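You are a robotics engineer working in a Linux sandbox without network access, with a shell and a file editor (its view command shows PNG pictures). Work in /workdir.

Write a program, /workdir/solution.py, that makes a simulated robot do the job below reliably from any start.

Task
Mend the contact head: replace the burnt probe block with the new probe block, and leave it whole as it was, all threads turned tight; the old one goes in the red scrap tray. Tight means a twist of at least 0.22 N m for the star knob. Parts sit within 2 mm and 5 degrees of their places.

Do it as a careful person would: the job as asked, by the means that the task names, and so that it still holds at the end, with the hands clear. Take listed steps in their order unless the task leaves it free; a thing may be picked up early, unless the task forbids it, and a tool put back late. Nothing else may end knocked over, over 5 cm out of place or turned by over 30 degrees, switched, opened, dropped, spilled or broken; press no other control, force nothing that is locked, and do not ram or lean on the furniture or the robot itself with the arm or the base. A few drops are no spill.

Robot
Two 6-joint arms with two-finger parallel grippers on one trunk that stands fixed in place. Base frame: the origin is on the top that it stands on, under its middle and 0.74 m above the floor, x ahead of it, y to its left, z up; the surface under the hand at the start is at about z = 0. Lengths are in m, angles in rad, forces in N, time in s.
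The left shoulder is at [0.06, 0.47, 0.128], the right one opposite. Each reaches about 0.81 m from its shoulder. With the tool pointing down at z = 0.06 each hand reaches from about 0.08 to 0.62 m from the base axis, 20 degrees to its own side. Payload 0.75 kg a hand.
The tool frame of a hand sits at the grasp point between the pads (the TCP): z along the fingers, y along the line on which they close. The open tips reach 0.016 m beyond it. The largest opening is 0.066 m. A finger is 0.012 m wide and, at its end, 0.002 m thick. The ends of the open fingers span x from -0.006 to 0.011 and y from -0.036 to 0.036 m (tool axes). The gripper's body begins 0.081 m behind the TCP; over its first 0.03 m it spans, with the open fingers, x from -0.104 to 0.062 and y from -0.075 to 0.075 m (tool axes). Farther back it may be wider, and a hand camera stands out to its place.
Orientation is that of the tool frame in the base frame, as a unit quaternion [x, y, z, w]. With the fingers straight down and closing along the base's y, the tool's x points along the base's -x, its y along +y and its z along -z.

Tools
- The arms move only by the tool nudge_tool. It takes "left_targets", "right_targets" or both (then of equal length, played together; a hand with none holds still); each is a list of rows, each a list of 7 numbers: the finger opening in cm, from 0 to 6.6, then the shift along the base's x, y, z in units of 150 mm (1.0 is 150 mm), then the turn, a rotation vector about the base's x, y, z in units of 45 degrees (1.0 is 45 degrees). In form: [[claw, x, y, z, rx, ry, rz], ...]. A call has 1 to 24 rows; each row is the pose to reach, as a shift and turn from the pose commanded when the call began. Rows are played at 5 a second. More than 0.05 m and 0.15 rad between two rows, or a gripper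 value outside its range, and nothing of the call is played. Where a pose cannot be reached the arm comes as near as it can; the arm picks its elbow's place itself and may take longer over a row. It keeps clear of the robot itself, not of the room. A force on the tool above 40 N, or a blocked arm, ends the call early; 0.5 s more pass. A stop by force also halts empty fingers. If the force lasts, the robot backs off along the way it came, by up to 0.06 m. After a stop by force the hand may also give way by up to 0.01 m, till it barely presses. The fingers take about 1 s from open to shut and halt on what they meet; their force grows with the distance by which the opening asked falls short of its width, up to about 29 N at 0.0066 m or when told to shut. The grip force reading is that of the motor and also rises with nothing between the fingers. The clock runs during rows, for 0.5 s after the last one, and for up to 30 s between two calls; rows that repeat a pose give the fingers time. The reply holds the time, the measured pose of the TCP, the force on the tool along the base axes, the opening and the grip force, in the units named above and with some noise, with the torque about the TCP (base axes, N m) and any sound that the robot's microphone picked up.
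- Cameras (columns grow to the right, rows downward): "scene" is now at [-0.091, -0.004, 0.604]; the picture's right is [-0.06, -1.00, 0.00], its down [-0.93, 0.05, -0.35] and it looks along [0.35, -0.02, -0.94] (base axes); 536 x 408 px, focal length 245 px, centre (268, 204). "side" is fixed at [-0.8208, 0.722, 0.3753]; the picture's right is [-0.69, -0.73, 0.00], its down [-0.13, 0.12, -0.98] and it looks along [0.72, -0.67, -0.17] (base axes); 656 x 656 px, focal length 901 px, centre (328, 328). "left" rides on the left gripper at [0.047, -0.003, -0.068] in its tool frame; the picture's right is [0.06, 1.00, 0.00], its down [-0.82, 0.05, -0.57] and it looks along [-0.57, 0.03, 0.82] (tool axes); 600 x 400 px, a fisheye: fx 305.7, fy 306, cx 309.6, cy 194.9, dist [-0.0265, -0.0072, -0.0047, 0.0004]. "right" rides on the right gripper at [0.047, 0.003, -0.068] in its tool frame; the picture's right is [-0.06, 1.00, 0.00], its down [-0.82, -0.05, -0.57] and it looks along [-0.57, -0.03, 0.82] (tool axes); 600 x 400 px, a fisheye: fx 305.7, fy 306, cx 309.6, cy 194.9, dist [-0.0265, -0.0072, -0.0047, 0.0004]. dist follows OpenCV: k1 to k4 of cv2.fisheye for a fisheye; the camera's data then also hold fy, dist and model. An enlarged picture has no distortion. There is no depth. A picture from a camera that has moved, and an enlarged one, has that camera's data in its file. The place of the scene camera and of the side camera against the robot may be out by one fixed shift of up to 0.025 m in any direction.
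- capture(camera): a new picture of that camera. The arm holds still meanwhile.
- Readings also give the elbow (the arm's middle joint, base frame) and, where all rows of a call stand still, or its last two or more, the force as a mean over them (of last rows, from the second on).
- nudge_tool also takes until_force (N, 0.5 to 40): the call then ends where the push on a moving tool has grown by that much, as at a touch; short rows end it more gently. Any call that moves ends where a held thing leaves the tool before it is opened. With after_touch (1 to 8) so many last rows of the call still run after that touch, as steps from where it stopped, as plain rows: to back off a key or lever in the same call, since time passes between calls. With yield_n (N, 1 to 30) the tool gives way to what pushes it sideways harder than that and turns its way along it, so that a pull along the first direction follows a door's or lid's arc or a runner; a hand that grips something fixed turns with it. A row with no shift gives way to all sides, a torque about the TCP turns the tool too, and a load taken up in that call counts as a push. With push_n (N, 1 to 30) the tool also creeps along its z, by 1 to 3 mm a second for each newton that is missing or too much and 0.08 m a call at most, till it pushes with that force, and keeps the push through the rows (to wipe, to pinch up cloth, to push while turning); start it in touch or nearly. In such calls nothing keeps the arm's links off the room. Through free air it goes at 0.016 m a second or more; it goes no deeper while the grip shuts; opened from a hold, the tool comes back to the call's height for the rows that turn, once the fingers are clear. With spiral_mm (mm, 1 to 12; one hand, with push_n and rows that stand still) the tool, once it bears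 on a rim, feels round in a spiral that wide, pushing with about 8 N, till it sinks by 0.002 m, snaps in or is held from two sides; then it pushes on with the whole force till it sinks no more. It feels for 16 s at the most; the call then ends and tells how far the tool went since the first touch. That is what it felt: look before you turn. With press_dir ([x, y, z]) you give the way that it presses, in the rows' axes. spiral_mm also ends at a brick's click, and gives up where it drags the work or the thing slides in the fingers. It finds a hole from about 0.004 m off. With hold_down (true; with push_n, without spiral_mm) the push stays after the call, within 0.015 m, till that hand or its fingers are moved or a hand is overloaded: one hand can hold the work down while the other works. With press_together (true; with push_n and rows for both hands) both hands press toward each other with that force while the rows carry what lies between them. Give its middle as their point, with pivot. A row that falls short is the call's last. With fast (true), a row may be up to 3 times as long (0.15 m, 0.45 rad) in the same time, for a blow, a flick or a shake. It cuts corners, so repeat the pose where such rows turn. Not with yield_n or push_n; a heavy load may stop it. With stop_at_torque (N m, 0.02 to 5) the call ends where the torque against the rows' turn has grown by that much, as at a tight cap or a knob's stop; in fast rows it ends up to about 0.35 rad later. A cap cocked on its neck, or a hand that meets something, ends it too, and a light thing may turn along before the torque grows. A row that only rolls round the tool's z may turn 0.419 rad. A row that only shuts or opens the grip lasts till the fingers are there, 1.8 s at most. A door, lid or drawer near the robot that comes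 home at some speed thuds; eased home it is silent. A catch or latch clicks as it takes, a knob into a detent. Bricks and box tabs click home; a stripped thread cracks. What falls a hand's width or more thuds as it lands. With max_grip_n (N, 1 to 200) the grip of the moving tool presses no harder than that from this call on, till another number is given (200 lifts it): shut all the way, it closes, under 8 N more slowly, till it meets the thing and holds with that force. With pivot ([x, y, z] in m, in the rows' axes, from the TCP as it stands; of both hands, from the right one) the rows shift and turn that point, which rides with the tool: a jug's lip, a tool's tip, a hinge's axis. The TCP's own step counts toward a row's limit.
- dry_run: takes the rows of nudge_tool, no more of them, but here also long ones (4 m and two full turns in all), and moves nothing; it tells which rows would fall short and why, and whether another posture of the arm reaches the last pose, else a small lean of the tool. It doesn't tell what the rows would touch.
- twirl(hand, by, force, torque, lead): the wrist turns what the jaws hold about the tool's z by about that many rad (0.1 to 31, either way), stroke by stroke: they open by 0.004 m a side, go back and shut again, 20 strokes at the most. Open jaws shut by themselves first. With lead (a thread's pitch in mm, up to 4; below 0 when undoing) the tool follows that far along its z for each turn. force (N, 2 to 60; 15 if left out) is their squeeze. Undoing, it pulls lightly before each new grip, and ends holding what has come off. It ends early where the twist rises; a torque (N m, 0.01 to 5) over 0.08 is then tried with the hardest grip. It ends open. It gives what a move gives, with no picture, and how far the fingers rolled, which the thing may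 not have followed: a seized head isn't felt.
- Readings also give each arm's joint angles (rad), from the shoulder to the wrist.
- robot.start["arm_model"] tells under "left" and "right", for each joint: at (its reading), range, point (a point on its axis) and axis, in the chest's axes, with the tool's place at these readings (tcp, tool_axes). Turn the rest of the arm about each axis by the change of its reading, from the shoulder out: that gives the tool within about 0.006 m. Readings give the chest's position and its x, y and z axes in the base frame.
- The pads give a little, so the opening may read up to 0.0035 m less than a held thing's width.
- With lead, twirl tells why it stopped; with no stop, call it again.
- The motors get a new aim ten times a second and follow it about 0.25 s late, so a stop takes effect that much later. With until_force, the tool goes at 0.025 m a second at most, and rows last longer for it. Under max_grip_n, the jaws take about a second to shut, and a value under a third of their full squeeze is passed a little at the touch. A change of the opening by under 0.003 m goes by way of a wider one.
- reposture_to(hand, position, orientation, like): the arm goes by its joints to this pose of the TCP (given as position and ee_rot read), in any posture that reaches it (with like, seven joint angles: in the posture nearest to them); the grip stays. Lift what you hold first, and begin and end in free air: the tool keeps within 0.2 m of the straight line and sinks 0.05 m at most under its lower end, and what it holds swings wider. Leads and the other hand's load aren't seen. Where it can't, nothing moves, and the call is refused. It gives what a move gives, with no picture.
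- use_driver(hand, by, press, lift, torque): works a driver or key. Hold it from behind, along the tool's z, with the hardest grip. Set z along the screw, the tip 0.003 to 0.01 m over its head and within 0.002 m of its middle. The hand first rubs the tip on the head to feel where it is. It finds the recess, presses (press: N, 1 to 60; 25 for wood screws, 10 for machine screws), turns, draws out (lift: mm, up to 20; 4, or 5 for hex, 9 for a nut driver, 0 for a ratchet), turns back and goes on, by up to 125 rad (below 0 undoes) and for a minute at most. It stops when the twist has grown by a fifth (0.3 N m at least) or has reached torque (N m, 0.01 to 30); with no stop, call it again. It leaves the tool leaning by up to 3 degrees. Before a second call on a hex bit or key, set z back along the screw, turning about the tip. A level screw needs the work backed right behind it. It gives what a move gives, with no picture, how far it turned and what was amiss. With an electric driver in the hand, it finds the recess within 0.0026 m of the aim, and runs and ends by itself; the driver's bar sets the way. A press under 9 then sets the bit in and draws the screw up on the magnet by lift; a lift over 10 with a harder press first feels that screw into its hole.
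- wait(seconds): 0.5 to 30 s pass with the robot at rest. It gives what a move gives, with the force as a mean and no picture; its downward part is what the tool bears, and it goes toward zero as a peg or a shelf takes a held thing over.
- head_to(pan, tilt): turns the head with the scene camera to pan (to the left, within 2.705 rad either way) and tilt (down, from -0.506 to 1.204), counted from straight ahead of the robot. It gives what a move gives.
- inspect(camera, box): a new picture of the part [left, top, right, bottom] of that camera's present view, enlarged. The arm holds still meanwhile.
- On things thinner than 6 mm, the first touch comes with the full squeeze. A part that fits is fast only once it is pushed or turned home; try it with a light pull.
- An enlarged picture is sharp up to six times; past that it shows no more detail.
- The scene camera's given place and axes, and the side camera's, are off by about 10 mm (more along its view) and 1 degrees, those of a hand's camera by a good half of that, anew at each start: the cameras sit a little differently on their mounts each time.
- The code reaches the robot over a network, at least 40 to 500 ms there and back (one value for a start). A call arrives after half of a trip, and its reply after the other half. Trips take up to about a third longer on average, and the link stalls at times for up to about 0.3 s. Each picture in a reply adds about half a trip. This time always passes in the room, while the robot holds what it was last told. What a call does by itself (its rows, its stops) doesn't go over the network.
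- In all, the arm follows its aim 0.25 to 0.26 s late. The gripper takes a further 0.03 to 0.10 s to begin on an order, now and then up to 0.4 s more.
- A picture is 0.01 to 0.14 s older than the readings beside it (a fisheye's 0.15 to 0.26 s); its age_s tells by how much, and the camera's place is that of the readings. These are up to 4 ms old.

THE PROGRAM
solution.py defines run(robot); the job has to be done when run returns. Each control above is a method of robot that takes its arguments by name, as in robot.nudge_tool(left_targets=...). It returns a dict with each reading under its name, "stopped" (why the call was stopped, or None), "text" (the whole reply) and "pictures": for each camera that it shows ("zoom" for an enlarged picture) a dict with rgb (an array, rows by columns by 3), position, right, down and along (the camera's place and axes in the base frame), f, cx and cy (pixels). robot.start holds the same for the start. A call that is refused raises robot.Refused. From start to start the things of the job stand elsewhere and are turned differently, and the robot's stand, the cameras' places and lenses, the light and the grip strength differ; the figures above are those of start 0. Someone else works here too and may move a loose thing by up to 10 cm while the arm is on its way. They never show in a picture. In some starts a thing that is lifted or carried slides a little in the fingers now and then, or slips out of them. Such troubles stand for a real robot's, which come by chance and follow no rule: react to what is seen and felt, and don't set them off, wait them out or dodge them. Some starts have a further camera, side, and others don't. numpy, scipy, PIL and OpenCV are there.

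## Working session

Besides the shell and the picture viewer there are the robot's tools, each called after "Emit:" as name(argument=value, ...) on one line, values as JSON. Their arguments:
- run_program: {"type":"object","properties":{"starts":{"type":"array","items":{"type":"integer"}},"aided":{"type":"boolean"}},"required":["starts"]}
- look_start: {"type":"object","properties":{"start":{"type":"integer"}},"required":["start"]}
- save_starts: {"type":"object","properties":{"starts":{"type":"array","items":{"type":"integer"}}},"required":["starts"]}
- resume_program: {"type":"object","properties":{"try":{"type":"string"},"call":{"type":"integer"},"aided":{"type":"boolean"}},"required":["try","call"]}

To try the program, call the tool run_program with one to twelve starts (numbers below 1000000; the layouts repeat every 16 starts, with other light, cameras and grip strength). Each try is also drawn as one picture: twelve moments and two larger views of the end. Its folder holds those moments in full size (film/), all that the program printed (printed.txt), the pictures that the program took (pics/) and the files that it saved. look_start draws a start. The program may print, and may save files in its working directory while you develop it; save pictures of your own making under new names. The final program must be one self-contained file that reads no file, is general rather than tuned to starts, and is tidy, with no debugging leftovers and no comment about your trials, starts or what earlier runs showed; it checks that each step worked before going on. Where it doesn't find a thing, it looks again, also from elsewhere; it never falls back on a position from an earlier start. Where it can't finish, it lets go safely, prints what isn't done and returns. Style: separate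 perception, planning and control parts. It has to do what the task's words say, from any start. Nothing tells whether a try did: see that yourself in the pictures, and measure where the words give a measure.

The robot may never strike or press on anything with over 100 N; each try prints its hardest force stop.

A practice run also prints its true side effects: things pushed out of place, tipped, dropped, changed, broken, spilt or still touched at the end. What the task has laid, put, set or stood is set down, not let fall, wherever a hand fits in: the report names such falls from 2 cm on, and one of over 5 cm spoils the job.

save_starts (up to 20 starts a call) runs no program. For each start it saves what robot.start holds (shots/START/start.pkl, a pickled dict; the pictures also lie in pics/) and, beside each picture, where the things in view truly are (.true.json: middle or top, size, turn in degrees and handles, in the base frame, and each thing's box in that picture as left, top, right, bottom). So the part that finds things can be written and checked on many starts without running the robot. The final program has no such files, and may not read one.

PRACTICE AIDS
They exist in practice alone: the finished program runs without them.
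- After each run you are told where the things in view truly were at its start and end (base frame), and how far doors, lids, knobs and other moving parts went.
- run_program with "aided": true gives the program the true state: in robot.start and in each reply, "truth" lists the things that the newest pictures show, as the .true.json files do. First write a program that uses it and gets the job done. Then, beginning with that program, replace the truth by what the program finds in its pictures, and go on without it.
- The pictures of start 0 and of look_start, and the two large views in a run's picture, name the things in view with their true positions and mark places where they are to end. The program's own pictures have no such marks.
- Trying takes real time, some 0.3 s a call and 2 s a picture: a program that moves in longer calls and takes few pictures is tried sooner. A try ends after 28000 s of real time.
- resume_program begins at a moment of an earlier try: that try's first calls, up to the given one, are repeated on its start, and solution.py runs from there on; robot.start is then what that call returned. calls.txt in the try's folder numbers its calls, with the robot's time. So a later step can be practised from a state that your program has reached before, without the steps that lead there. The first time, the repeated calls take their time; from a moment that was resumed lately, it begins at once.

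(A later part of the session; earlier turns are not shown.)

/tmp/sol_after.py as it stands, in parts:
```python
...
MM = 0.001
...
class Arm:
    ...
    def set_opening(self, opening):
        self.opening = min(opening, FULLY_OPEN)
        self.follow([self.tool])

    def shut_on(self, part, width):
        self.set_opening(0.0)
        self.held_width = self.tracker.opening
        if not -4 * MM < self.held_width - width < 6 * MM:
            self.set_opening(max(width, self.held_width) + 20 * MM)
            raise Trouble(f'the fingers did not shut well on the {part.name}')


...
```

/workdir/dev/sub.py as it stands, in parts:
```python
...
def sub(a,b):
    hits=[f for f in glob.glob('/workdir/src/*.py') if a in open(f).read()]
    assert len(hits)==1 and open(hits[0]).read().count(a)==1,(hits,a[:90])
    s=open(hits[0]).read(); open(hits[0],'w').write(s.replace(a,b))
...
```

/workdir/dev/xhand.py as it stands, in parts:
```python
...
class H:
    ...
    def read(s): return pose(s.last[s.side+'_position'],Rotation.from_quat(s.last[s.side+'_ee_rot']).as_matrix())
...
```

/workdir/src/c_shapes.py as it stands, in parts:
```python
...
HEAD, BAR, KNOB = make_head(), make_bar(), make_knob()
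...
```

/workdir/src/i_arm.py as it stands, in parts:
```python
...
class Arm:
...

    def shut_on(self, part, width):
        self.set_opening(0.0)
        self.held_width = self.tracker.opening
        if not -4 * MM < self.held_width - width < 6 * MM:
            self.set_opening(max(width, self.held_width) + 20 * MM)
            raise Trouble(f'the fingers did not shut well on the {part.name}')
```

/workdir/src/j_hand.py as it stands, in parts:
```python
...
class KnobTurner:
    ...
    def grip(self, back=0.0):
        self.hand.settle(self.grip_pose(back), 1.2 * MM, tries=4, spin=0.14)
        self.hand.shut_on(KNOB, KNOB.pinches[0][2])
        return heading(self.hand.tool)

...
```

```bash
cd /workdir && cat src/g_track.py src/h_plan.py | cut -c1-140 | head -520
```

```text
# ======================================================================================
# Perception: what is where
# ======================================================================================

IN_ITS_SEAT = spread(0.7, 0.7, 0.5, 0.4, 0.4, 1)
ON_THE_STUD = spread(0.5, 0.5, 1.5, 1, 1, 12)
ON_THE_BENCH = spread(10, 10, 0.5, 0.4, 0.4, 8)
TUMBLED = spread(8, 8, 1.5, 6, 6, 8)
ANYHOW = spread(6, 6, 6, 6, 6, 8)


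def nearest_alike(thing, place, wanted):
    """Of the poses in which the thing looks the same as at `place`, the nearest to `wanted`."""
    yaw = yaw_of(inverse(place) @ wanted)
    return place @ upright((0, 0, 0), yaw - wrapped(yaw, thing.period))


def is_near(first, second, distance, angle):
    miss = step_between(first, second)
    return norm(miss[:3]) < distance and norm(miss[3:]) < angle


class World:
    """Where the things are believed to be, in the base frame.

    A held part is not listed, nor is one that was not seen where it should be: `traces`
    tells where that was. `fallen` holds the parts that slipped and were not set down since.
    `taken` lists spots of the bench on which something unknown lies.
    """

    def __init__(self, shoulders):
        self.stand = make_stand(shoulders)
        self.poses = {self.stand: np.eye(4)}
        self.traces, self.fallen, self.taken = {}, set(), []

    def note(self, thing, place):
        """Enters a pose, made exact if the thing lies on the bench."""
        self.poses[thing] = place
        leans = self.gap(apply(place, thing.points), thing) < 4 * MM
        if abs(self.underside(thing)) < (8 if leans else 16) * MM and not self.is_in_tray(thing):
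            self.poses[thing] = raised(place, -self.underside(thing))
            if tilt_of(place) < (5 if leans else 12) * DEG:
                self.poses[thing] = resting(thing, apply(place, thing.middle), yaw_of(place))

    def forget(self, thing):
        if thing in self.poses:
            self.traces[thing] = apply(self.poses.pop(thing), thing.middle)

    def let_fall(self, part, place):
        """Notes as its trace the spot that lies straight under a part."""
        middle = apply(place, part.middle)
        depth = cast_into(self.seen_from(tool_down(middle)), UP[None])[0][0]
        self.traces[part] = middle - UP * (min(depth, middle[2]) - 10 * MM)
        self.fallen.add(part)

    def seat(self, part):
        return self.poses[HEAD] @ part.seat

    def seen_from(self, camera, *left_out):
        return [(body, inverse(camera) @ place) for body, place in self.poses.items()
                if body not in left_out]

    def gap(self, points, *left_out):
        """How far the nearest of the points is from the things, the bench not counted."""
        return min(body.gap(apply(inverse(place), points)) for body, place in self.poses.items()
                   if body not in left_out)

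    def from_leaflet(self, points):
        """Points in the leaflet's frame, or far in front of it if none was seen."""
        return apply(inverse(self.poses.get(LEAFLET, pose((2, 0, 0)))), points)

    def underside(self, thing):
        return apply(self.poses[thing], thing.corners)[:, 2].min()

    def knob_height(self):
        """How far the knob is above its seat."""
        return self.poses[KNOB][2, 3] - self.seat(KNOB)[2, 3]

    def is_knob_on_stud(self):
        place = inverse(self.seat(KNOB)) @ self.poses[KNOB]
        return (norm(place[:2, 3]) < 2.5 * MM and tilt_of(place) < 7 * DEG
                and -2 * MM < place[2, 3] < THREAD_LENGTH + 2 * MM)

    def is_seated(self, part):
        if part is KNOB:
            return self.is_knob_on_stud() and self.knob_height() < 1.5 * MM
        return is_near(self.seat(part), self.poses[part], 2 * MM, 4.5 * DEG)

    def is_in_tray(self, thing):
        if thing is TRAY or TRAY not in self.poses:
            return False
        corners = apply(inverse(self.poses[TRAY]) @ self.poses[thing], thing.corners)
        return bool(np.all(np.abs(corners[:, :2]) < TRAY.size[:2] / 2)
                    and corners[:, 2].min() < 14 * MM)

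    def doubt_of(self, thing):
        """How far a thing may be from its believed pose, by what it rests on."""
        place = self.poses[thing]
        if thing is KNOB and self.is_knob_on_stud():
            return ON_THE_STUD
        if thing is not TRAY and self.is_seated(thing):
            return IN_ITS_SEAT
        if abs(self.underside(thing)) > MM:
            return ANYHOW
        link = step_change(inverse(pose(apply(place, thing.middle))) @ place)
        return ON_THE_BENCH if tilt_of(place) < DEG else link @ TUMBLED @ link.T


class Surveyor:
    """Finds things with the scene camera. `askew` corrects that camera's given pose."""

    def __init__(self, link, world):
        self.link, self.world, self.askew = link, world, np.eye(4)

    def enlarged(self, overview, spot, size):
        """A picture of what is within `size` of a spot."""
        seen = apply(inverse(self.askew @ overview.pose), spot)
        limit = np.array(overview.rgb.shape[1::-1])
        half = np.clip(size * overview.focal / seen[2], 30, limit.min() / 2)
        centre = np.clip(overview.project(seen), half, limit - half)
        return self.link.picture('scene', [*(centre - half), *(centre + half)])

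    def correct(self, change):
        """Moves the camera, and with it all that it has found."""
        self.askew = change @ self.askew
        self.world.poses.update({body: change @ place for body, place in self.world.poses.items()
                                 if body is not self.world.stand})

    def find_head(self):
        """Finds the leaflet and the head, and by the head how far the camera's pose is out."""
        overview, poses = self.link.picture('scene'), self.world.poses
        fit = find_leaflet(overview)
        if fit.good(0.4):
            poses[LEAFLET] = overview.pose @ fit.placed
        others = self.world.seen_from(overview.pose)
        for spot in likely_spots(overview, overview.pose, HEAD, others, 3):
            picture = self.enlarged(overview, spot, 0.19)
            fit = find_head(picture, spot)
            if fit.good(0.55, 150):
                place = poses[HEAD] = picture.pose @ fit.placed
                self.correct(upright((*place[:2, 3], 0), yaw_of(place)) @ inverse(place))
                poses.update({part: self.world.seat(part) for part in (BURNT, BAR, KNOB)})
                return True
        return False

    def find(self, thing):
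        overview = self.link.picture('scene')
        camera = self.askew @ overview.pose
        for spot in likely_spots(overview, camera, thing, self.world.seen_from(camera, thing), 5):
            picture = self.enlarged(overview, spot, thing.radius + 0.04)
            near = self.askew @ picture.pose
            others = self.world.seen_from(near, thing)
            fit = find_loose(picture, near, thing, spot, others)
            if convinces(picture, thing, fit, others, 45):
                self.world.note(thing, near @ fit.placed)
                return True
        return False


class Tracker:
    """What the pictures of one hand tell: where its tool truly is and how it holds its load.

    The true pose differs from the reading by `offset` and by the turn `skew` about the
    TCP. Both change slowly with the arm's posture, so their `doubt` grows as it moves.
    """

    def __init__(self, world):
        self.world = world
        self.read, self.opening, self.read_when_seen = None, 0.0, None
        self.offset, self.skew = np.zeros(3), np.eye(3)
        self.doubt = spread(20, 20, 7, 3, 3, 3)
        self.mount = None
        self.load, self.hold = None, None
        self.load_seen = self.head_seen = False

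    @property
    def tool(self):
        return pose(self.read[:3, 3] + self.offset, self.skew @ self.read[:3, :3])

    @property
    def camera(self):
        return self.tool @ self.mount

    def reading_for(self, tool):
        return pose(tool[:3, 3] - self.offset, self.skew.T @ tool[:3, :3])

    def others(self, thing):
        """All that may be in the picture besides `thing`, in the camera's frame."""
        in_hand = fingers_at(self.opening)
        if self.load not in (None, thing):
            in_hand.append((self.load, self.hold))
        return (self.world.seen_from(self.camera, thing)
                + [(body, inverse(self.mount) @ place) for body, place in in_hand])

    def calibrate(self, picture):
        """Finds how the camera sits on the hand, from the open fingers."""
        guess, fingers = inverse(picture.pose) @ self.read, fingers_at(self.opening)
        guesses = [raised(guess, depth * MM) for depth in range(-28, 29, 4)]
        shifts = grid(np.eye(3), (15 * MM, 15 * MM), 1.5 * MM)
        starts = [start for _, start in search_shape(picture, fingers, guesses, shifts, 1.5 * MM)]
        fit = best_fit(picture, fingers, starts, spread(9, 9, 9, 0.6, 0.6, 0.6), guess=guess)
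        if fit.good(0.65, 80):
            self.mount = inverse(fit.placed)

    def present_doubt(self):
        if self.read_when_seen is None:
            return self.doubt
        moved = step_between(self.read_when_seen, self.read)
        way, angle = norm(moved[:3]), norm(moved[3:])
        shift, tilt = min(0.4 + 30 * way + 2 * angle, 9), min(0.2 + 8 * way + 1.2 * angle, 3)
        return self.doubt + spread(shift, shift, shift, tilt, tilt, tilt)

    def sight(self, picture, thing):
        """Fits a thing near its believed place and corrects that place and the tool's pose.

        What the picture shows to be amiss is shared out between them by their doubts.
        """
        place, doubt = self.world.poses[thing], self.present_doubt()
        own_doubt = 0 if thing is HEAD else self.world.doubt_of(thing)
        link = -step_change(inverse(pose(self.tool[:3, 3])) @ place)
        guess, both = inverse(self.camera) @ place, link @ doubt @ link.T + own_doubt
        others, stays_put = self.others(thing), thing is HEAD or own_doubt is IN_ITS_SEAT
        fit = locate(picture, thing, guess, both, others)
        if not (fit.good(0.55 if stays_put else 0.8) or convinces(picture, thing, fit, others)):
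            return False
        gain = doubt @ link.T @ np.linalg.inv(both)
        for _ in range(3 if thing is HEAD else 1):
            step = gain @ step_between(inverse(self.camera) @ place, fit.placed)
            self.offset, self.skew = self.offset + step[:3], turn(step[3:]) @ self.skew
        left = np.linalg.inv(np.linalg.inv(both) + fit.information)
        self.doubt, self.read_when_seen = doubt + gain @ (left - both) @ gain.T, self.read
        if thing is not HEAD:
            self.world.note(thing, self.camera @ fit.placed)
        return True

    def sight_load(self, picture):
        """Fits the held part, which may have slid or swivelled between the pads.

        A bar that was once lost may also be upside down.
        """
        link = step_change(pose(-PAD) @ self.hold)
        doubt = link @ spread(4, 0.8, 3, 1.5, 8, 2) @ link.T
        fit = locate(picture, self.load, inverse(self.mount) @ self.hold, doubt,
                     self.others(self.load))
        if fit.good():
            self.hold = self.mount @ fit.placed
            if (self.load is BAR and BAR in self.world.traces and suits_the_seat(BAR, self.hold)
                    and shows_countersinks(picture, fit.placed)):
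                self.hold = self.hold @ BAR_TURNED_OVER
        return fit.good()

    def update(self, picture):
        """Takes from a picture the hold on the load and, near the head, the tool's pose."""
        self.load_seen = self.load is not None and self.sight_load(picture)
        near = norm((self.tool[:3, 3] - apply(self.world.poses[HEAD], HEAD.middle))[:2]) < 0.11
        self.head_seen = near and self.sight(picture, HEAD)

    def discover(self, picture, part, *hints):
        """Searches the whole picture for a part, and also at some hinted spots."""
        others = self.others(part)
        for spot in likely_spots(picture, self.camera, part, others, 2) + list(hints):
            fit = find_loose(picture, self.camera, part, spot, others)
            if convinces(picture, part, fit, others, 45):
                self.world.note(part, self.camera @ fit.placed)
                return True
        return False

    def sees_bare_bench(self, picture, spot, radius):
        """Whether the picture shows nothing but the bench round a spot."""
        points = np.r_[spot[:2], 0.01] + grid(np.eye(3), (radius, radius), 4 * MM)
        tone, inside = bench_tones(picture, self.camera, points[None])
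        hidden = np.isfinite(cast_into(self.others(None), apply(inverse(self.camera), points))[0])
        strange = (tone[0, :, 1] > STUFF_TONES[BENCH, 1] + 0.35) & (tone[0, :, 0] > 2.6)
        return (strange & inside[0] & ~hidden).sum() < 25


# ======================================================================================
# Planning: grasps, free places and routes
# ======================================================================================

FULLY_OPEN = 66 * MM
OVER_LOOSE_THINGS = 42 * MM

# `tool` is in the part's frame; `depth` is how far the fingers reach down past the part;
# `cant` is the angle by which the pads stand askew to it, till they shut and tip it.
Grasp = namedtuple('Grasp', 'tool width opening depth cant')


def wrist_angle(shoulder, tool):
    """About where the last joint stands with the tool at this pose."""
    out = tool[:2, 3] - shoulder[:2]
    return wrapped(np.arctan2(out[1], out[0]) - heading(tool))


def straight(shoulder, start, goal, pace=25 * MM, spin=0.13):
    """Poses along a straight line, rolling the way round that the wrist has room for."""
    swing = wrapped(heading(goal) - heading(start))
    change = wrist_angle(shoulder, goal) - wrist_angle(shoulder, start)
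    if abs(change + swing) > np.pi and abs(swing) > 20 * DEG:
        swing -= 2 * np.pi * np.sign(swing)
    shift = goal[:3, 3] - start[:3, 3]
    lean = turn_vector(turn([0, 0, -swing]) @ goal[:3, :3] @ start[:3, :3].T)
    count = int(max(norm(shift) / pace, (abs(swing) + norm(lean)) / spin)) + 1
    return [pose(start[:3, 3] + share * shift,
                 turn([0, 0, share * swing]) @ turn(share * lean) @ start[:3, :3])
            for share in np.arange(1, count + 1) / count]


def through(shoulder, stops, **pace):
    return [each for a, b in zip(stops, stops[1:]) for each in straight(shoulder, a, b, **pace)]


def hovering(tool, points):
    """The tool raised so that its points (in its own frame) pass over all loose things."""
    return raised(tool, max(OVER_LOOSE_THINGS - apply(tool, points)[:, 2].min(), 0))


def suits_the_seat(part, hold):
    """Whether the part, held like this, can be put in its seat with the head in view."""
    tool = inverse(nearest_alike(part, hold, inverse(part.usual_grasp)))
    return (tool_lean(tool) < 17 * DEG and abs(wrapped(heading(tool) - 90 * DEG)) < 32 * DEG
            and norm(apply(tool, PAD) - part.pinches[0][1]) < 15 * MM)


def pinch_poses(part, place):
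    """All poses of the tool at the part's level pinches, with the pinch's width."""
    for axis, point, width in part.pinches:
        across = place[:3, :3] @ axis
        if abs(across[2]) < np.sin(35 * DEG):
            down = (across * across[2] - UP) / np.sqrt(1 - across[2] ** 2)
            for side, lean in product((1, -1), (0, 12, -12, 24, -24, 36, -36)):
                axes = np.c_[np.cross(side * across, down), side * across, down]
                yield pose(apply(place, point), axes @ turn([0, lean * DEG, 0])) @ pose(-PAD), width


def room_at_foot(shoulder, points):
    """How far points keep from the space round an arm's foot that the robot shuns."""
    beside = np.linalg.norm((points - shoulder)[:, :2], axis=1) - 0.112
    return np.maximum(beside, points[:, 2] - 0.076).min()


def fitted_grasp(world, part, tool, width, cant, room, rise):
    """The grasp at a pinch, with `room` in the opening, if the hand touches nothing on its way."""
    place, opening = world.poses[part], min(width + room, FULLY_OPEN)
    tool, points = turned_about(tool, PAD, (cant, 0, 0)), gripper_points(opening)
    margins = 3 * MM + 0.06 * (FINGER_TIP - points[:, 2])
    lack = (margins - apply(tool, points)[:, 2]).max()
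    goal = backed(tool, max(rise, lack / -tool[2, 2]))
    depth = FINGER_TIP - apply(inverse(goal) @ place, part.hull)[:, 2].min()
    way = np.stack([apply(backed(goal, back), points) for back in (0, depth / 2, depth)])
    grips = part.gap(apply(inverse(place) @ goal, [PAD + 2 * MM * UP])) < 0.5 * MM
    if (grips and lack < 7.5 * MM and world.gap(np.vstack(way), part) > 1.5 * MM
            and world.gap(np.vstack(way[:, points[:, 2] < -60 * MM]), part) > 7 * MM):
        return Grasp(inverse(place) @ goal, width, opening, depth, cant)
    return None


def grasp_options(world, shoulder, part):
    """Grasps that touch nothing, the best first.

    The best are those with which the part can go into its seat, or else be stood upright.
    """
    place, options = world.poses[part], []
    makeshifts = [*product([0], (24, 12, 7), (0, 4, 9)), *product((14, -14), [11], (0, 4))]
    for tool, width in pinch_poses(part, place):
        wrist, inner = abs(wrist_angle(shoulder, tool)), inverse(place) @ tool
        at_foot = room_at_foot(shoulder, apply(tool, gripper_points(width + 12 * MM)))
        if wrist > 168 * DEG or at_foot < -12 * MM:
            continue
        cost = wrist / np.pi + (width - part.pinches[0][2]) ** 2 / (20 * MM) ** 2
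        cost += 2 * abs(tool[2, 1]) + 0.5 * (part is KNOB and width > part.pinches[0][2])
        if part is BURNT:
            cost += tool_lean(tool) / (20 * DEG)
        else:
            cost += (tool_lean(inner) + tilt_of(best_stance(part, inverse(inner)))) / (20 * DEG)
            cost += 2 * (not suits_the_seat(part, inverse(inner)))
        cost += 0.5 * (at_foot < 0) + norm(apply(inner, PAD) - part.pinches[0][1]) / (30 * MM)
        for squeeze, (cant, room, rise) in enumerate(makeshifts):
            grasp = fitted_grasp(world, part, tool, width, cant * DEG, room * MM, rise * MM)
            if grasp:
                options.append((cost + 0.3 * squeeze, grasp))
                break
    return [grasp for _, grasp in sorted(options, key=lambda option: option[0])]


def approach(place, grasp):
    """The tool's poses over a part, just short of it and round it."""
    near = backed(place @ grasp.tool, grasp.depth + 6 * MM)
    return raised(near, 25 * MM), near, place @ grasp.tool


def best_stance(part, hold):
    """The held part's attitude that is nearest to upright within the lean of the tool.

    A bar that is upside down is stood on its end, as it would fall back from anything else.
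    """
    way = turn_onto(inverse(hold)[:3, 2], -UP)
    whole, points = max(norm(way), 1e-9), gripper_points(FULLY_OPEN)
    tilts = [max(whole - lean * DEG, 0) for lean in (38, 28, 14, 0)]
    if part is BAR and whole > 110 * DEG:
        tilts = [90 * DEG] * int(whole < 152 * DEG) + [np.pi, whole]
    for tilt in tilts:
        stance = turn(way * tilt / whole)
        tool = resting(part, (0, 0), 0, stance) @ inverse(hold)
        if apply(tool, points[points[:, 2] < -60 * MM])[:, 2].min() > 10 * MM:
            break
    return stance


def parking_options(world, shoulder, part, hold, taker):
    """Where to stand the held part: near the head, with room, away from edge and leaflet.

    `taker` is the shoulder of the arm that is to pick it up again.
    """
    head, stance, options = world.poses[HEAD][:3, 3], best_stance(part, hold), []
    for spot in head + grid(np.eye(3), (0.2, 0.36), 0.015):
        near, far = sorted(norm((spot - each)[:2]) for each in (shoulder, taker))
        if spot[0] < 0.03 or near < 0.21 or far > 0.58:
            continue
        room = world.gap([spot + [0, 0, 0.0122]]) - part.radius
        if room < 0.01 or any(norm((spot - other)[:2]) < 0.08 for other in world.taken):
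            continue
        for yaw in np.arange(-3, 5) * 45 * DEG:
            place = resting(part, spot, yaw, stance)
            tools = [place @ inverse(hold), resting(part, spot, yaw) @ part.usual_grasp]
            wrist = max(abs(wrist_angle(shoulder, tool)) for tool in tools)
            if wrist < 140 * DEG:
                cost = 0.3 * norm(spot - head) - 1.5 * min(room, 0.045) - 0.3 * min(spot[0], 0.12)
                cost += 3 * max(far - 0.48, 0) + max(world.from_leaflet(spot)[0] + 0.07, 0)
                cost += 0.01 * wrist + 0.004 * abs(yaw)
                options.append((cost, place, tools))
    points, tried = gripper_points(FULLY_OPEN), []
    options.sort(key=lambda option: option[0])
    for clearance, (_, place, tools) in product((22 * MM, 14 * MM), options):
        if (not any(is_near(place, other, 0.04, 20 * DEG) for other in tried)
                and min(world.gap(apply(tool, points)) for tool in tools) > clearance):
            tried.append(place)
            yield place


def lies_low(place):
    """Whether the burnt block, in this attitude, has its middle well under the tray's rim."""
    return np.ptp(apply(place, BURNT.hull)[:, 2]) < 52 * MM


def tray_options(world, held):
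    """Poses for the burnt block, now at `held`, in the middle of the tray's floor."""
    return [raised(resting(BURNT, world.poses[TRAY][:3, 3], yaw * DEG, held[:3, :3]), TRAY_FLOOR)
            for yaw in (0, 45, -45, 90, -90, 180)]


def route_options(world, shoulder, points, start, goal):
    """Lists of stops on which the tool's points keep clear of all things, low ones first.

    The leaflet is tall and its place less well known: it gets a wide berth if there is room.
    """
    def swept(*stops):
        poses = [stops[0]] + through(shoulder, stops, pace=15 * MM, spin=0.2)
        return np.vstack([apply(each, points) for each in poses])

    def berth(*stops):
        return LEAFLET.gap(world.from_leaflet(swept(*stops)))

    low, high = sorted((start[2, 3], goal[2, 3]))
    middle, tight = (start[:3, 3] + goal[:3, 3]) / 2, []
    enough = min(30 * MM, berth(start) - 4 * MM, berth(goal) - 4 * MM)
    detours = [(0, [])] + [(norm(aside), [pose(middle + aside, end[:3, :3])])
                           for aside in grid(np.eye(3), (0.12, 0.12), 0.06) for end in (goal, start)
                           if 0 < norm(aside) < 0.15]
    heights = [(-0.01, low)] + [(rise, high + rise) for rise in (0, 0.015, 0.03, 0.05, 0.08, 0.12)]
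    ways = sorted(product(detours, heights), key=lambda way: way[0][0] + way[1][0])
    for (_, detour), (_, height) in ways:
        stops = [hovering(raised(stop, max(height - stop[2, 3], 0)), points)
                 for stop in (start, *detour, goal)]
        room = berth(start, *stops, goal)
        if room > min(enough, 5 * MM) and world.gap(swept(*stops), LEAFLET) > 13 * MM:
            if room > enough:
                yield stops + [goal]
            else:
                tight.append((room, stops + [goal]))
    yield from (stops for _, stops in sorted(tight, key=lambda route: -route[0]))


def views_of_head(world, shoulder):
    """Poses from which a hand's camera sees the whole head."""
    middle, side = apply(world.poses[HEAD], HEAD.middle), np.sign(shoulder[1])
    return [tool_down((middle[0] + x, middle[1] + side * y, 0.17), -side * 90 * DEG)
            for x, y in ((0, 0.05), (0, 0.1), (0.07, 0.13))]


def views_of_spot(world, shoulder, spot, turned=0.0):
    """Free poses from which a hand's camera sees a spot, best with the wrist so `turned`."""
    views = [tool_down((*spot[:2], max(0.14, spot[2] + 0.1)), yaw * DEG) @ pose((0.04, 0, 0))
             for yaw in range(0, 360, 45)]
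    views = [view for view in views if abs(wrist_angle(shoulder, view)) < 150 * DEG
             and world.gap(apply(view, gripper_points(FULLY_OPEN))) > 20 * MM]
    return sorted(views, key=lambda view: abs(wrist_angle(shoulder, view) - turned))


def search_spots(shoulder, first):
    """Spots that cover an arm's part of the bench, from a given one outward."""
    spots = [spot for spot in first * [1, 1, 0] + grid(np.eye(3), (0.6, 0.9), 0.14)
             if -0.08 < spot[0] < 0.45 and 0.1 < norm((spot - shoulder)[:2]) < 0.62]
    return [first] + sorted(spots, key=lambda spot: norm(spot - first))
```

```bash
cd /workdir && cat dev/dbg.py | head -150; grep -n "KNOB" src/c_shapes.py
```

```text
# ---- dev only
import pickle, io as _io, time as _time
np.set_printoptions(precision=4,suppress=True,linewidth=200)
LOGF=open('log.txt','w')
def log(*a): print(*a,file=LOGF,flush=True)
def fmt(T): return '%s %s'%((T[:3,3]*1e3).round(1),np.degrees(turn_vector(T)).round(1))
FLIP=np.diag([-1.,1,-1,1])
DBG=dict(truth=[],fits=[],n=0,world=None,step=0)
def thing(n):
    for t in DBG['truth']:
        if t['name']==n: return t
def rel(T):
    w=DBG['world']; return inverse(w.poses[HEAD])@T if w and HEAD in w.poses else T
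def true_pose(part):
    t=thing(part.name) if part is not TRAY else thing('red scrap tray')
    return t and '%s y%d t%d'%((np.array(t['centre'])*1e3).round(),wrapped((t['yaw']+90)*DEG)/DEG,t['tilt'])
_call=Link.call
def call(self,control,**a):
    DBG['n']+=1; r=_call(self,control,**a)
    if 'truth' in r: DBG['truth']=r['truth']
    for nm in ('leaflet','red scrap tray'):
        t=thing(nm)
        if t and 'centre' in t:
            c=np.array(t['centre'])*1e3; o=DBG.setdefault(nm,c)
            if norm(c-o)>2.5: log('   #%d MOVED'%DBG['n'],nm,c-o); DBG[nm]=c
    if r.get('stopped'): log('   #%d STOP'%DBG['n'],control,r['stopped'])
    ex=[x for x in r['text'].split('\n') if x and not x.startswith(('left','right','chest','head','time','stopped','stops so'))]
    if ex and control in('nudge_tool','twirl','wait'): log('   #%d TEXT'%DBG['n'],ex)
    if control=='dry_run': DBG['dry']=r['text'][:150].replace('\n',' ')
    return r
Link.call=call
def show(arm,tag=''):
    t=arm.tracker; s='#%d %s %s F%s w%.1f g%.0f'%(DBG['n'],tag,fmt(rel(arm.tool)@FLIP),arm.reading('ft_force'),t.opening*1e3,arm.reading('grasp_force'))
    if t.load: s+=' | load '+fmt(inverse(t.load.seat)@rel(arm.tool@t.hold))+' true '+str(true_pose(t.load))
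    elif DBG.get('part'): s+=' true '+str(true_pose(DBG['part']))
    log(s)
NAMES={HEAD:'head',TRAY:'tray',BAR:'bar',KNOB:'knob',NEW:'new',BURNT:'burnt',LEAFLET:'leaflet'}
def _others(others): return [(NAMES.get(b) or [k for k in FINGERS if FINGERS[k] is b][0],T) for b,T in others if b in NAMES or b in FINGERS.values()]
def _keep(**k):
    DBG['fits'].append(dict(n=DBG['n'],**k))
    with open('fits.pkl','ab') as f: pickle.dump(DBG['fits'][-1],f)
_locate=locate
def locate(picture,th,guess,doubt,others=()):
    f=_locate(picture,th,guess,doubt,others); DBG['fit']=f
    _keep(thing=NAMES.get(th),guess=guess,doubt=doubt,placed=f.placed,share=f.share,count=f.count,others=_others(others)); return f
_sight=Tracker.sight
def sight(self,picture,thing,*a):
    T=self.tool; r=_sight(self,picture,thing,*a); f=DBG['fit']
    log('   #%d sight'%DBG['n'],NAMES[thing],r,'%.2f %d'%(f.share,f.count),'tool',fmt(pose(self.tool[:3,3]-T[:3,3],self.tool[:3,:3]@T[:3,:3].T)),'' if thing is HEAD else 'at '+fmt(rel(self.world.poses[thing]))+' true '+str(true_pose(thing)))
    return r
Tracker.sight=sight
_sl=Tracker.sight_load
def sight_load(self,picture):
    T=self.hold; r=_sl(self,picture); f=DBG['fit']
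    log('   #%d load'%DBG['n'],r,'%.2f %d'%(f.share,f.count),'change',fmt(inverse(T)@self.hold)); return r
Tracker.sight_load=sight_load
_cal=Tracker.calibrate
def calibrate(self,picture):
    _cal(self,picture); r=self.mount is not None; log('   calib',r,r and fmt(inverse(inverse(picture.pose)@self.read)@inverse(self.mount))); return r
Tracker.calibrate=calibrate
def _found(f,th,camera,others,**k):
    P=camera@f.placed; log('   #%d recognise'%DBG['n'],th.name,'%.2f %d'%(f.share,f.count),'mid',(apply(P,th.middle)*1e3).round(),'y%d t%d'%(yaw_of(P)/DEG,tilt_of(P)/DEG),'true',true_pose(th))
    _keep(thing=NAMES.get(th),placed=f.placed,camera=camera,share=f.share,count=f.count,others=_others(others),**k); return f
_fl,_fh,_ff=find_loose,find_head,find_leaflet
def find_loose(picture,camera,th,spot,others):
    f=_fl(picture,camera,th,spot,others); log('   #%d match %.2f'%(DBG['n'],f.count and colour_match(picture,th,f.placed,others)),convinces(picture,th,f,others))
    return _found(f,th,camera,others,spot=spot,truth=thing(th.name),jpg=cv2.imencode('.png',picture.rgb)[1].tobytes(),pic=dict(f=picture.focal,c=picture.centre,pose=picture.pose),stand=[T for b,T in others if b.name=='robot'])
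def find_head(picture,spot): return _found(_fh(picture,spot),HEAD,picture.pose,(),spot=spot)
def find_leaflet(picture): return _found(_ff(picture),LEAFLET,picture.pose,())
def wrap(cls,name,after=True):
    f=getattr(cls,name)
    def g(self,*a,**k):
        arm=self if isinstance(self,Arm) else getattr(self,'hand',None)
        DBG['world']=self.world; link=(arm or self).link
        if arm and arm.load: DBG['part']=arm.load
        for x in a:
            if isinstance(x,Part): DBG['part']=x
        if not after: log('#%d >> %s'%(DBG['n'],name),*[x.name for x in a if isinstance(x,Body)],'t=%d real=%d'%(link.readings['time'],_time.time()-T0))
        r=f(self,*a,**k)
        if after: show(arm,name+('' if r is None else '=%.3g'%r if np.isscalar(r) else ''))
        return r
    setattr(cls,name,g)
T0=_time.time()
for n in 'get_ready take_off scrap_burnt_block put_on check_head search clear_away'.split(): wrap(Job,n,False)
for n in 'reach_round pick insert stand_aside set_down put_in_tray release get_bearings search_for'.split(): wrap(Hand,n,False)
for n in 'undo tighten'.split(): wrap(KnobTurner,n,False)
for n in 'stroke tighten'.split(): wrap(KnobTurner,n)
wrap(Hand,'travel')
for n in 'shut_on draw_up advance withdraw'.split(): wrap(Arm,n)
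_cf=Arm.can_pass
def can_pass(self,stops):
    r=_cf(self,stops)
    if not r: log('   #%d cannot reach'%DBG['n'],fmt(stops[-1]@FLIP),DBG['dry'][:90])
    return r
Arm.can_pass=can_pass
_ti=Trouble.__init__
def _tinit(self,text): log('#%d TROUBLE %s'%(DBG['n'],text)); _ti(self,text)
Trouble.__init__=_tinit

def _named(job):
    d={v:k for k,v in NAMES.items()}; d.update(stand=job.world.stand,world=job.world,link=job.link,left=job.left,right=job.right,ltr=job.left.tracker,rtr=job.right.tracker); return d
def _state(job): return (job.surveyor,job.world,job.left,job.right,job.left.tracker,job.right.tracker)
def snapshot(job):
    ids={id(v):k for k,v in _named(job).items()}
    class P(pickle.Pickler):
        def persistent_id(s,o): return ids.get(id(o))
    b=_io.BytesIO(); P(b).dump([o.__dict__ for o in _state(job)]); return b.getvalue()
def restore(job,blob):
    d=_named(job)
    class U(pickle.Unpickler):
        def persistent_load(s,k): return d[k]
    for o,st in zip(_state(job),U(_io.BytesIO(blob)).load()): o.__dict__.update(st)
    job.left.refresh(); job.right.refresh(); DBG['world']=job.world
SNAPS=[]
def snap(job):
    SNAPS.append((DBG['n'],DBG['step'],snapshot(job))); pickle.dump(SNAPS,open('snaps.pkl','wb')); log('#%d SNAP step %d'%(DBG['n'],DBG['step']))
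_steps=Job.steps
def steps(self):
    def mk(i,f):
        def g(): DBG['step']=i; snap(self); f()
        return g
    return [(n,mk(i,f)) for i,(n,f) in enumerate(_steps(self))][DBG['step']:]
Job.steps=steps
141:HEAD, BAR, KNOB = make_head(), make_bar(), make_knob()
```

```bash
cd /workdir && sed -n 185,210p runs/030_start47/calls.txt | cut -c1-260; ls runs/030_start47 | head; cat dev/offl.py
```

```text
185 318.8 s inspect
186 320.1 s nudge_tool
187 321.2 s nudge_tool
188 322.2 s nudge_tool
189 322.6 s inspect
190 327.0 s nudge_tool
191 328.1 s nudge_tool
192 329.2 s nudge_tool
193 330.6 s nudge_tool
194 332.9 s nudge_tool
195 334.3 s nudge_tool
196 338.4 s nudge_tool
197 339.4 s nudge_tool
198 340.5 s nudge_tool
199 342.2 s nudge_tool
200 344.6 s nudge_tool
201 346.2 s nudge_tool
202 347.5 s nudge_tool
203 349.0 s nudge_tool
204 350.5 s nudge_tool
205 351.5 s nudge_tool
206 351.9 s dry_run
207 352.9 s nudge_tool
208 354.2 s nudge_tool
209 355.2 s nudge_tool
210 355.5 s inspect
calls.txt
film
film.png
fits.pkl
log.txt
pics
printed.txt
snaps.pkl
solution.py
# offline job from a snapshot: job=offline(run,call)
import os
exec(open('/workdir/dev/common.py').read())
_fmt=fmt
_cwd=os.getcwd(); os.chdir('/tmp'); exec(open('/workdir/dev/dbg.py').read()); os.chdir(_cwd); fmt=_fmt
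class Fake:
    class Refused(Exception): pass
def offline(run,n):
    r=Fake(); r.start=pickle.load(open('/workdir/shots/%d/start.pkl'%(int(run.split('start')[1])%16),'rb'))
    job=Job(r); blob=[s for s in pickle.load(open(f'/workdir/runs/{run}/snaps.pkl','rb')) if s[0]==n][0][2]
    d=_named(job)
    class U(pickle.Unpickler):
        def persistent_load(s,k): return d[k]
        def find_class(s,m,nm): return globals()[nm] if nm in ('Grasp',) else super().find_class(m,nm)
    for o,st in zip(_state(job),U(_io.BytesIO(blob)).load()): o.__dict__.update(st)
    return job
```

```bash
cd /workdir && grep -nE "^#(17[5-9]|18[0-9]|19[0-9]|20[0-9]|21[0-2]) |^   #(17[5-9]|18[0-9]|19[0-9]|20[0-9]|21[0-2]) " runs/030_start47/log.txt | cut -c1-220; echo; cat runs/02[89]_*/log.txt runs/030_*/log.txt runs/01[78]_*/log.txt | grep -B1 " stroke=" | grep shut_on | grep -oE " w[0-9.]+" | tr -d ' w' | python3 -c "
import sys,numpy as np
a=np.array([float(x) for x in sys.stdin]); print(len(a),np.percentile(a,[0,1,5,50,95,99,100])); print(np.sort(a)[-15:])"; sed -n 95,135p src/c_shapes.py
```

```text
97:   #175 match 0.95 False
98:   #175 recognise star knob 0.33 34 mid [  81. -536.   94.] y17 t2 true [130. -74.  80.] y-137 t0
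99:   #176 match 0.87 True
100:   #176 recognise star knob 0.95 106 mid [127. -70.  77.] y-17 t1 true [130. -74.  80.] y-137 t0
101:#176 >> search_for star knob t=285 real=364
102:#180 travel [  1.6 -44.1 174.5] [ 0.6  0.9 89.7] F[ 0.1 -2.6 -1.6] w66.0 g0 true [130. -74.  80.] y-137 t0
103:   #181 sight head True 0.99 444 tool [-0.3  0.6 -0.7] [0.1 0.1 0.1] 
104:   #181 match 0.92 True
105:   #181 recognise star knob 0.81 91 mid [126. -70.  79.] y42 t0 true [130. -74.  80.] y-137 t0
106:#181 >> undo t=304 real=398
107:#184 travel [  3.1  -3.4 128.4] [-0.4 -0.3 73.2] F[-0.2 -2.8 -0.6] w48.1 g0 true [130. -74.  80.] y-137 t0
108:   #185 sight head True 0.99 333 tool [ 0.3 -0.3  0.2] [-0.  -0.1 -0.1] 
109:   #185 sight knob True 0.86 99 tool [ 0.1  0.1 -0. ] [ 0.  0. -0.] at [-0.1  0.1 66.8] [ 0.1  0.7 43.5] true [130. -74.  80.] y-137 t0
110:   #189 sight head True 1.00 287 tool [-0.1 -0.5  0.1] [-0.1  0.   0.1] 
111:   #189 sight knob True 0.95 87 tool [ 0.   0.1 -0. ] [ 0.  0. -0.] at [-0.1  0.1 67.1] [ 0.   0.6 43.2] true [130. -74.  80.] y-137 t0
112:#193 shut_on [ 0.2  0.  92.8] [ -0.1   0.2 -47. ] F[0.6 6.5 0. ] w30.2 g33 true [130. -74.  80.] y-137 t0
113:#195 stroke=-0.142 [-1.  -4.5 96.2] [ 2.5 -0.4 72.9] F[-0.5 -1.7 -0.7] w47.7 g0 true [130. -74.  80.] y-103 t0
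114:#199 shut_on [-0.5  1.  94.3] [  0.    0.4 -47.4] F[-1.3  2.9  0.2] w34.4 g33 true [130. -74.  80.] y-103 t0
115:#201 stroke=-0.327 [-28.1 -14.9  95.6] [ 1.5  3.5 74. ] F[-14.8 -21.8  10.2] w46.2 g0 true [130. -74.  80.] y-102 t0
116:   #202 STOP nudge_tool stopped in row 2 (right hand): the force on the tool passed its limit at 52 N (the readings are from after the stop); the commanded pose is now the measured one
117:#202 TROUBLE the right arm was stopped: stopped in row 2 (right hand): the force on the tool passed its limit at 52 N (the readings are from after the stop); the commanded pose is now the measured one
118:#204 SNAP step 1
119:#204 >> take_off star knob t=350 real=442
120:#204 >> undo t=350 real=442
121:#209 travel [  0.6   2.1 131.3] [ 0.3 -0.5 72.5] F[-0.4 -2.9 -0.3] w47.7 g0 true [130. -74.  80.] y-102 t0
122:   #210 sight head True 1.00 327 tool [ 0.1  0.2 -0.1] [ 0.1 -0.1 -0.1] 
123:   #210 sight knob True 0.93 112 tool [0.  0.1 0. ] [-0.  0.  0.] at [-0.1 -0.  67.3] [  -0.2    0.3 -101.9] true [130. -74.  80.] y-102 t0

1403 [29.8 29.9 30.  30.3 30.5 30.6 34.4]
[30.6 30.6 30.6 30.6 30.7 30.7 30.7 30.7 30.7 30.7 30.7 30.7 31.3 31.7
 34.4]
    knob.ups = [up for up in knob.ups if up[:2].min() == 0]
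    knob.looks.append(Body(knob.name, 'black', star(24.5)))
    return knob


def make_tray():
    solids = [prism(oblong(-65, 65, -75, 75, 4), 0, 35, 'red'),
              prism(oblong(-61, 61, -71, 71, 3), TRAY_FLOOR / MM, 36, 'red', hollow=True,
                    tracked=False)]
    tray = Body('scrap tray', 'red', solids, 3 * MM)
    tray.period = np.pi
    return tray


def make_leaflet():
    """A board that leans back toward its x; the origin is the middle of its lower edge."""
    board = [(x + depth, y, z) for x, z in ((0, 0), (135, 265)) for y in (-210, 210)
             for depth in (0, 2)]
    prop = [(x, y, z) for x, z in ((2, 0), (193, 0), (120, 230)) for y in (-140, 140)]
    return Body('leaflet', 'paper', [Solid(np.array(board) * MM, 'paper'),
                                     Solid(np.array(prop) * MM, 'hidden', tracked=False)], 8 * MM)


def make_stand(shoulders):
    """The robot's own fixed parts on the bench: the camera's mast and the arms' feet."""
    pole = [(x + lean, y, z) for lean, z in ((0, 100), (-150, 500)) for x, y in disc(0, 0, 24, 8)]
    solids = [Solid(np.array(pole) * MM, 'hidden', tracked=False)]
    columns = [(0, 0, 53, 78), (0, 0, 36, 115)]
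    columns += [(x / MM, y / MM, *size) for x, y, _ in shoulders for size in ((105, 14), (70, 80))]
    solids += [prism(disc(x, y, radius, 12), 0, top, 'hidden', tracked=False)
               for x, y, radius, top in columns]
    solids += [prism(oblong(x - 200, x, y - 64, y + 64), 0, 60, 'hidden', tracked=False)
               for x, y, _ in np.array(shoulders) / MM]
    return Body('robot', 'hidden', solids)


def make_finger(side):
    """A finger in the tool's frame, its pad in the plane y = 0."""
    tip = [(x, side * y, 16) for x in (-1.0, 8.9) for y in (-0.2, 1.4)]
    waist = [(x, side * y, -14) for x in (-11.7, 14.7) for y in (2.85, 15.3)]
    root = [(x, side * y, -60) for x in (-28, 27) for y in (5, 40)]
```

```bash
cd /workdir && cat dev/sub.py; sed -n 60,97p src/c_shapes.py; grep -n "SNAP\|TROUBLE" runs/030_start55/log.txt | tail -24 | cut -c1-160; cat runs/030_start55/printed.txt | tail -20 | cut -c1-200
```

```text
import glob
def sub(a,b):
    hits=[f for f in glob.glob('/workdir/src/*.py') if a in open(f).read()]
    assert len(hits)==1 and open(hits[0]).read().count(a)==1,(hits,a[:90])
    s=open(hits[0]).read(); open(hits[0],'w').write(s.replace(a,b))
def redef(head,new):
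    """replace the def that begins with head (up to the next def/class at the same or lower indent)"""
    import re
    hits=[f for f in glob.glob('/workdir/src/*.py') if head in open(f).read()]
    assert len(hits)==1 and open(hits[0]).read().count(head)==1,(hits,head)
    s=open(hits[0]).read(); i=s.index(head); i=s.rfind('\n',0,i)+1; ind=len(s[i:])-len(s[i:].lstrip(' '))
    m=re.compile(r'\n\n+(?= {0,%d}\S)'%ind).search(s,i); j=m.start() if m else len(s.rstrip('\n'))
    open(hits[0],'w').write(s[:i]+new.strip('\n')+s[j:])
    pinches += [((0, 1, 0), (0, 0, 9.5), 60)]
    return Part(name, stuff, solids, (0, 52, 34), 8, pinches)


def make_bar():
    """Its faces are alike in outline. The glossy sides may mirror the head: a second look."""
    def slab(bottom, faces):
        holes = [prism(disc(0, y, 4.2), z - 0.02, z + 0.02, 'black')
                 for y in BAR_HOLES for z in faces]
        return holes + [prism(oblong(-13, 13, -40, 34, 3), bottom, 12, 'red')]
    pinches = [((1, 0, 0), (0, y, z), 26) for y, z in ((-4, 9), (-4, 3), (-28, 6), (22, 6))]
    pinches += [((0, 0, 1), (0, y, 6), 12) for y in (-12, 16)]
    bar = Part('clamp bar', 'red', slab(0, (0, 12)), (0, 0, 48), 26, pinches)
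    bar.ups = [up for up in bar.ups if up[2] >= 0]
    bar.looks.append(Body(bar.name, 'red', slab(11.8, (12,)), 1.2 * MM))
    return bar


def make_knob():
    """The glossy sides mirror the bench when it is near, so the knob has a second look."""
    angles = np.arange(37) * 2 * np.pi / 36
    radii = 16.37 - 1.65 * np.cos(6 * angles)
    rim = np.c_[radii * np.cos(angles), radii * np.sin(angles)]

    def star(bottom):
        wedges = [prism([(0, 0), rim[k], rim[k + 1]], bottom, 24.7, 'black') for k in range(36)]
        for wedge in wedges:
            on_rim = wedge.corners[:, :2].any(1)
            wedge.edges = [(ends, faces) for ends, faces in wedge.edges if on_rim[list(ends)].all()]
        return wedges
    hub = prism(disc(0, 0, 9), 0, 9.75, 'gold')
    pinches = [((np.cos(k * 30 * DEG), np.sin(k * 30 * DEG), 0), (0, 0, 17), 31 + 2 * (k % 2))
               for k in range(6)]
    knob = Part('star knob', 'black', star(9.75) + [hub], (0, 0, 60), 14, pinches, 1.5 * MM)
    knob.period = 60 * DEG
    knob.ups = [up for up in knob.ups if up[:2].min() == 0]
    knob.looks.append(Body(knob.name, 'black', star(24.5)))
    return knob
13:#17 SNAP step 1
92:#180 TROUBLE the star knob slipped out of the fingers
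93:#181 SNAP step 1
129:#235 SNAP step 2
154:#284 SNAP step 3
178:#322 TROUBLE the burnt probe block slipped out of the fingers
179:#325 SNAP step 3
211:#389 SNAP step 4
239:#447 SNAP step 5
253:#473 TROUBLE the clamp bar slipped out of the fingers
254:#474 SNAP step 5
265:#485 TROUBLE no way was found to grip the clamp bar
266:#485 SNAP step 5
277:#496 TROUBLE no way was found to grip the clamp bar
278:#496 SNAP step 5
289:#507 TROUBLE no way was found to grip the clamp bar
290:#507 SNAP step 5
301:#518 TROUBLE no way was found to grip the clamp bar
302:#518 SNAP step 5
313:#529 TROUBLE no way was found to grip the clamp bar
314:#529 SNAP step 5
325:#539 TROUBLE no way was found to grip the clamp bar
326:#539 SNAP step 5
337:#549 TROUBLE no way was found to grip the clamp bar
the star knob slipped out of the fingers
the burnt probe block slipped out of the fingers
the clamp bar slipped out of the fingers
no way was found to grip the clamp bar
no way was found to grip the clamp bar
no way was found to grip the clamp bar
no way was found to grip the clamp bar
no way was found to grip the clamp bar
no way was found to grip the clamp bar
no way was found to grip the clamp bar
not done: put on the clamp bar; screw on the star knob; check the head
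```

View /workdir/runs/030_start55/film.png

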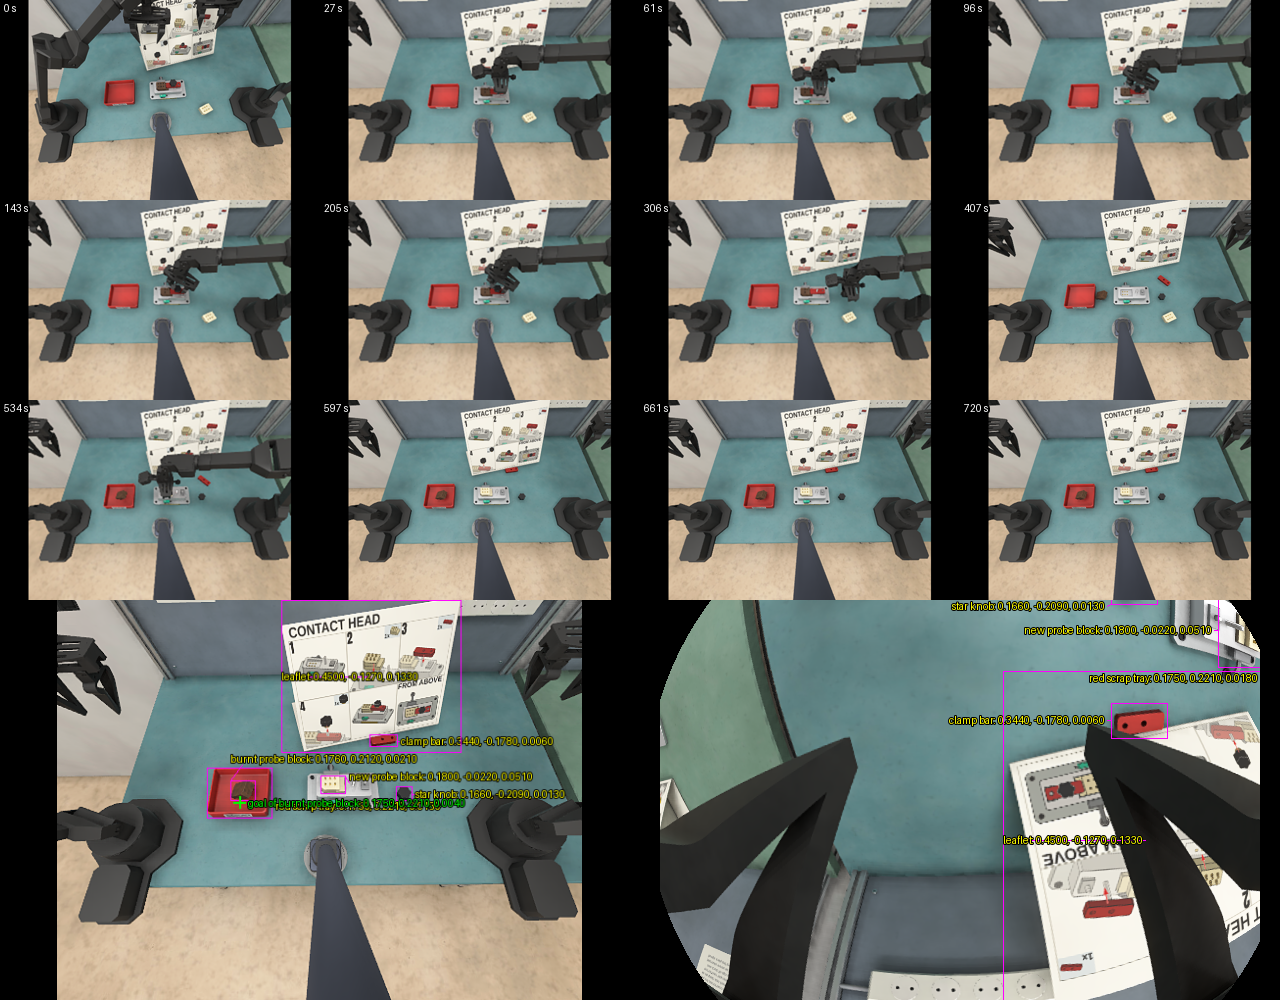

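```bash
cd /workdir && cat > /tmp/ed.py <<'E'
exec(open('/workdir/dev/sub.py').read())
sub("""    def shut_on(self, part, width):
        self.set_opening(0.0)
        self.held_width = self.tracker.opening
        if not -4 * MM < self.held_width - width < 6 * MM:""","""    def shut_on(self, part, width, excess=6 * MM):
        self.set_opening(0.0)
        self.held_width = self.tracker.opening
        if not -4 * MM < self.held_width - width < excess:""")
sub("self.hand.shut_on(KNOB, KNOB.pinches[0][2])","self.hand.shut_on(KNOB, KNOB.pinches[0][2], excess=1.5 * MM)")
E
python3 /tmp/ed.py; cat dev/common.py | head -30; sed -n 253,266p runs/030_start55/log.txt | cut -c1-200; grep -n "def gripper_points" -A22 src/c_shapes.py
```

```text
import json,glob,pickle,sys,time
for f in sorted(glob.glob('/workdir/src/*.py')): exec(compile(open(f).read(),f,'exec'))
np.set_printoptions(precision=4,suppress=True,linewidth=170)
sys.path.insert(0,'/workdir')
from mont import mont
def load(path):
    path=path[:-4] if path.endswith('.png') else path
    d=json.load(open(path+'.json')); d['rgb']=cv2.imread(path+'.png')[:,:,::-1].copy(); return Picture(d)
def draw(pic,members,placed,others=(),im=None,scale=1):
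    if im is None: im=cv2.resize(pic.rgb[:,:,::-1].copy(),None,fx=scale,fy=scale,interpolation=cv2.INTER_CUBIC)
    o=Outline(pic,members,placed,others)
    if len(o.points)==0: return im
    off,tr=o.find(placed,3)
    for p,a,t in zip(o.pixels(placed),off,tr):
        q=((p+0.5)*scale-0.5)*16
        cv2.circle(im,(int(q[0]),int(q[1])),16,(0,255,0) if abs(a)<1.5 and t>0.2 else (255,0,255),-1,cv2.LINE_AA,4)
    return im
def fmt(T): return '%s %s'%((T[:3,3]*1e3).round(1),np.degrees(turn_vector(T)).round(2))
def truths(s):
    return {x['name']:x for f in glob.glob(f'/workdir/shots/{s}/pics/*.true.json') for x in (lambda j:j if isinstance(j,list) else j.get('things',j))(json.load(open(f)))}
BODY=dict(head=HEAD,tray=TRAY,bar=BAR,knob=KNOB,new=NEW,burnt=BURNT,leaflet=LEAFLET); BODY.update(FINGERS)
def picmap(run):
    calls=[int(l.split()[0]) for l in open(f'/workdir/runs/{run}/calls.txt') if l.split()[-1] in('inspect','capture')]
    files=sorted(glob.glob(f'/workdir/runs/{run}/pics/*.png'),key=lambda f:int(f.split('/')[-1].split('_')[0])); files=[f for f in files if not f.split('/')[-1].startswith('000')]
    return dict(zip(calls[-len(files):],files))
def fits(run):
    m=picmap(run); F=[]; fh=open(f'/workdir/runs/{run}/fits.pkl','rb')
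    try:
        while 1:
            x=pickle.load(fh); F+=x if isinstance(x,list) else [x]
#473 TROUBLE the clamp bar slipped out of the fingers
#474 SNAP step 5
#474 >> put_on clamp bar t=570 real=806
#474 >> search clamp bar t=570 real=806
#477 travel [  54.8 -321.2  283.4] [ 0.  -0.2 -1. ] F[ 1.3 -0.5  0.5] w20.0 g0 true [ 344. -178.    6.] y8 t0
   #479 match 0.94 True
   #479 recognise clamp bar 0.97 211 mid [ 349. -181.    7.] y9 t3 true [ 344. -178.    6.] y8 t0
#479 >> search_for clamp bar t=575 real=822
#484 travel [ 135.7 -132.3  138.7] [ 0.1 -0.1 44.4] F[-1.8 -2.7 -0.5] w66.1 g0 true [ 344. -178.    6.] y8 t0
   #485 match 0.97 True
   #485 recognise clamp bar 0.95 200 mid [ 346. -183.    6.] y9 t0 true [ 344. -178.    6.] y8 t0
#485 >> pick clamp bar t=586 real=839
#485 TROUBLE no way was found to grip the clamp bar
#485 SNAP step 5
156:def gripper_points(opening):
157-    """Points on the fingers, the gripper's body and its camera, in the tool's frame."""
158-    slices = ((16, -1, 9, 2), (6, -5, 11, 7), (-4, -8, 13, 11), (-14, -12, 15, 16),
159-              (-35, -18, 20, 20), (-60, -20, 20, 22))
160-    points = [(x, side * (opening / MM / 2 + y), z) for z, x0, x1, outer in slices
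161-              for x in (x0, x1) for y in (0, outer) for side in (-1, 1)]
162-    points += [(x, y, z) for x in np.linspace(-30, 30, 3) for y in np.linspace(-75, 75, 7)
163-               for z in (-81, -111, -160)]
164-    points += [(x, y, z) for x in (-30, 30) for y in (-30, 30) for z in (-195, -230)]
165-    points += [(x, y, z) for x in (-104, -80, -55, 62) for y in (-35, 0, 35) for z in (-81, -130)]
166-    points += [(x, y, -62) for x in (35, 62) for y in (-20, 20)]
167-    return np.array(points) * MM
```

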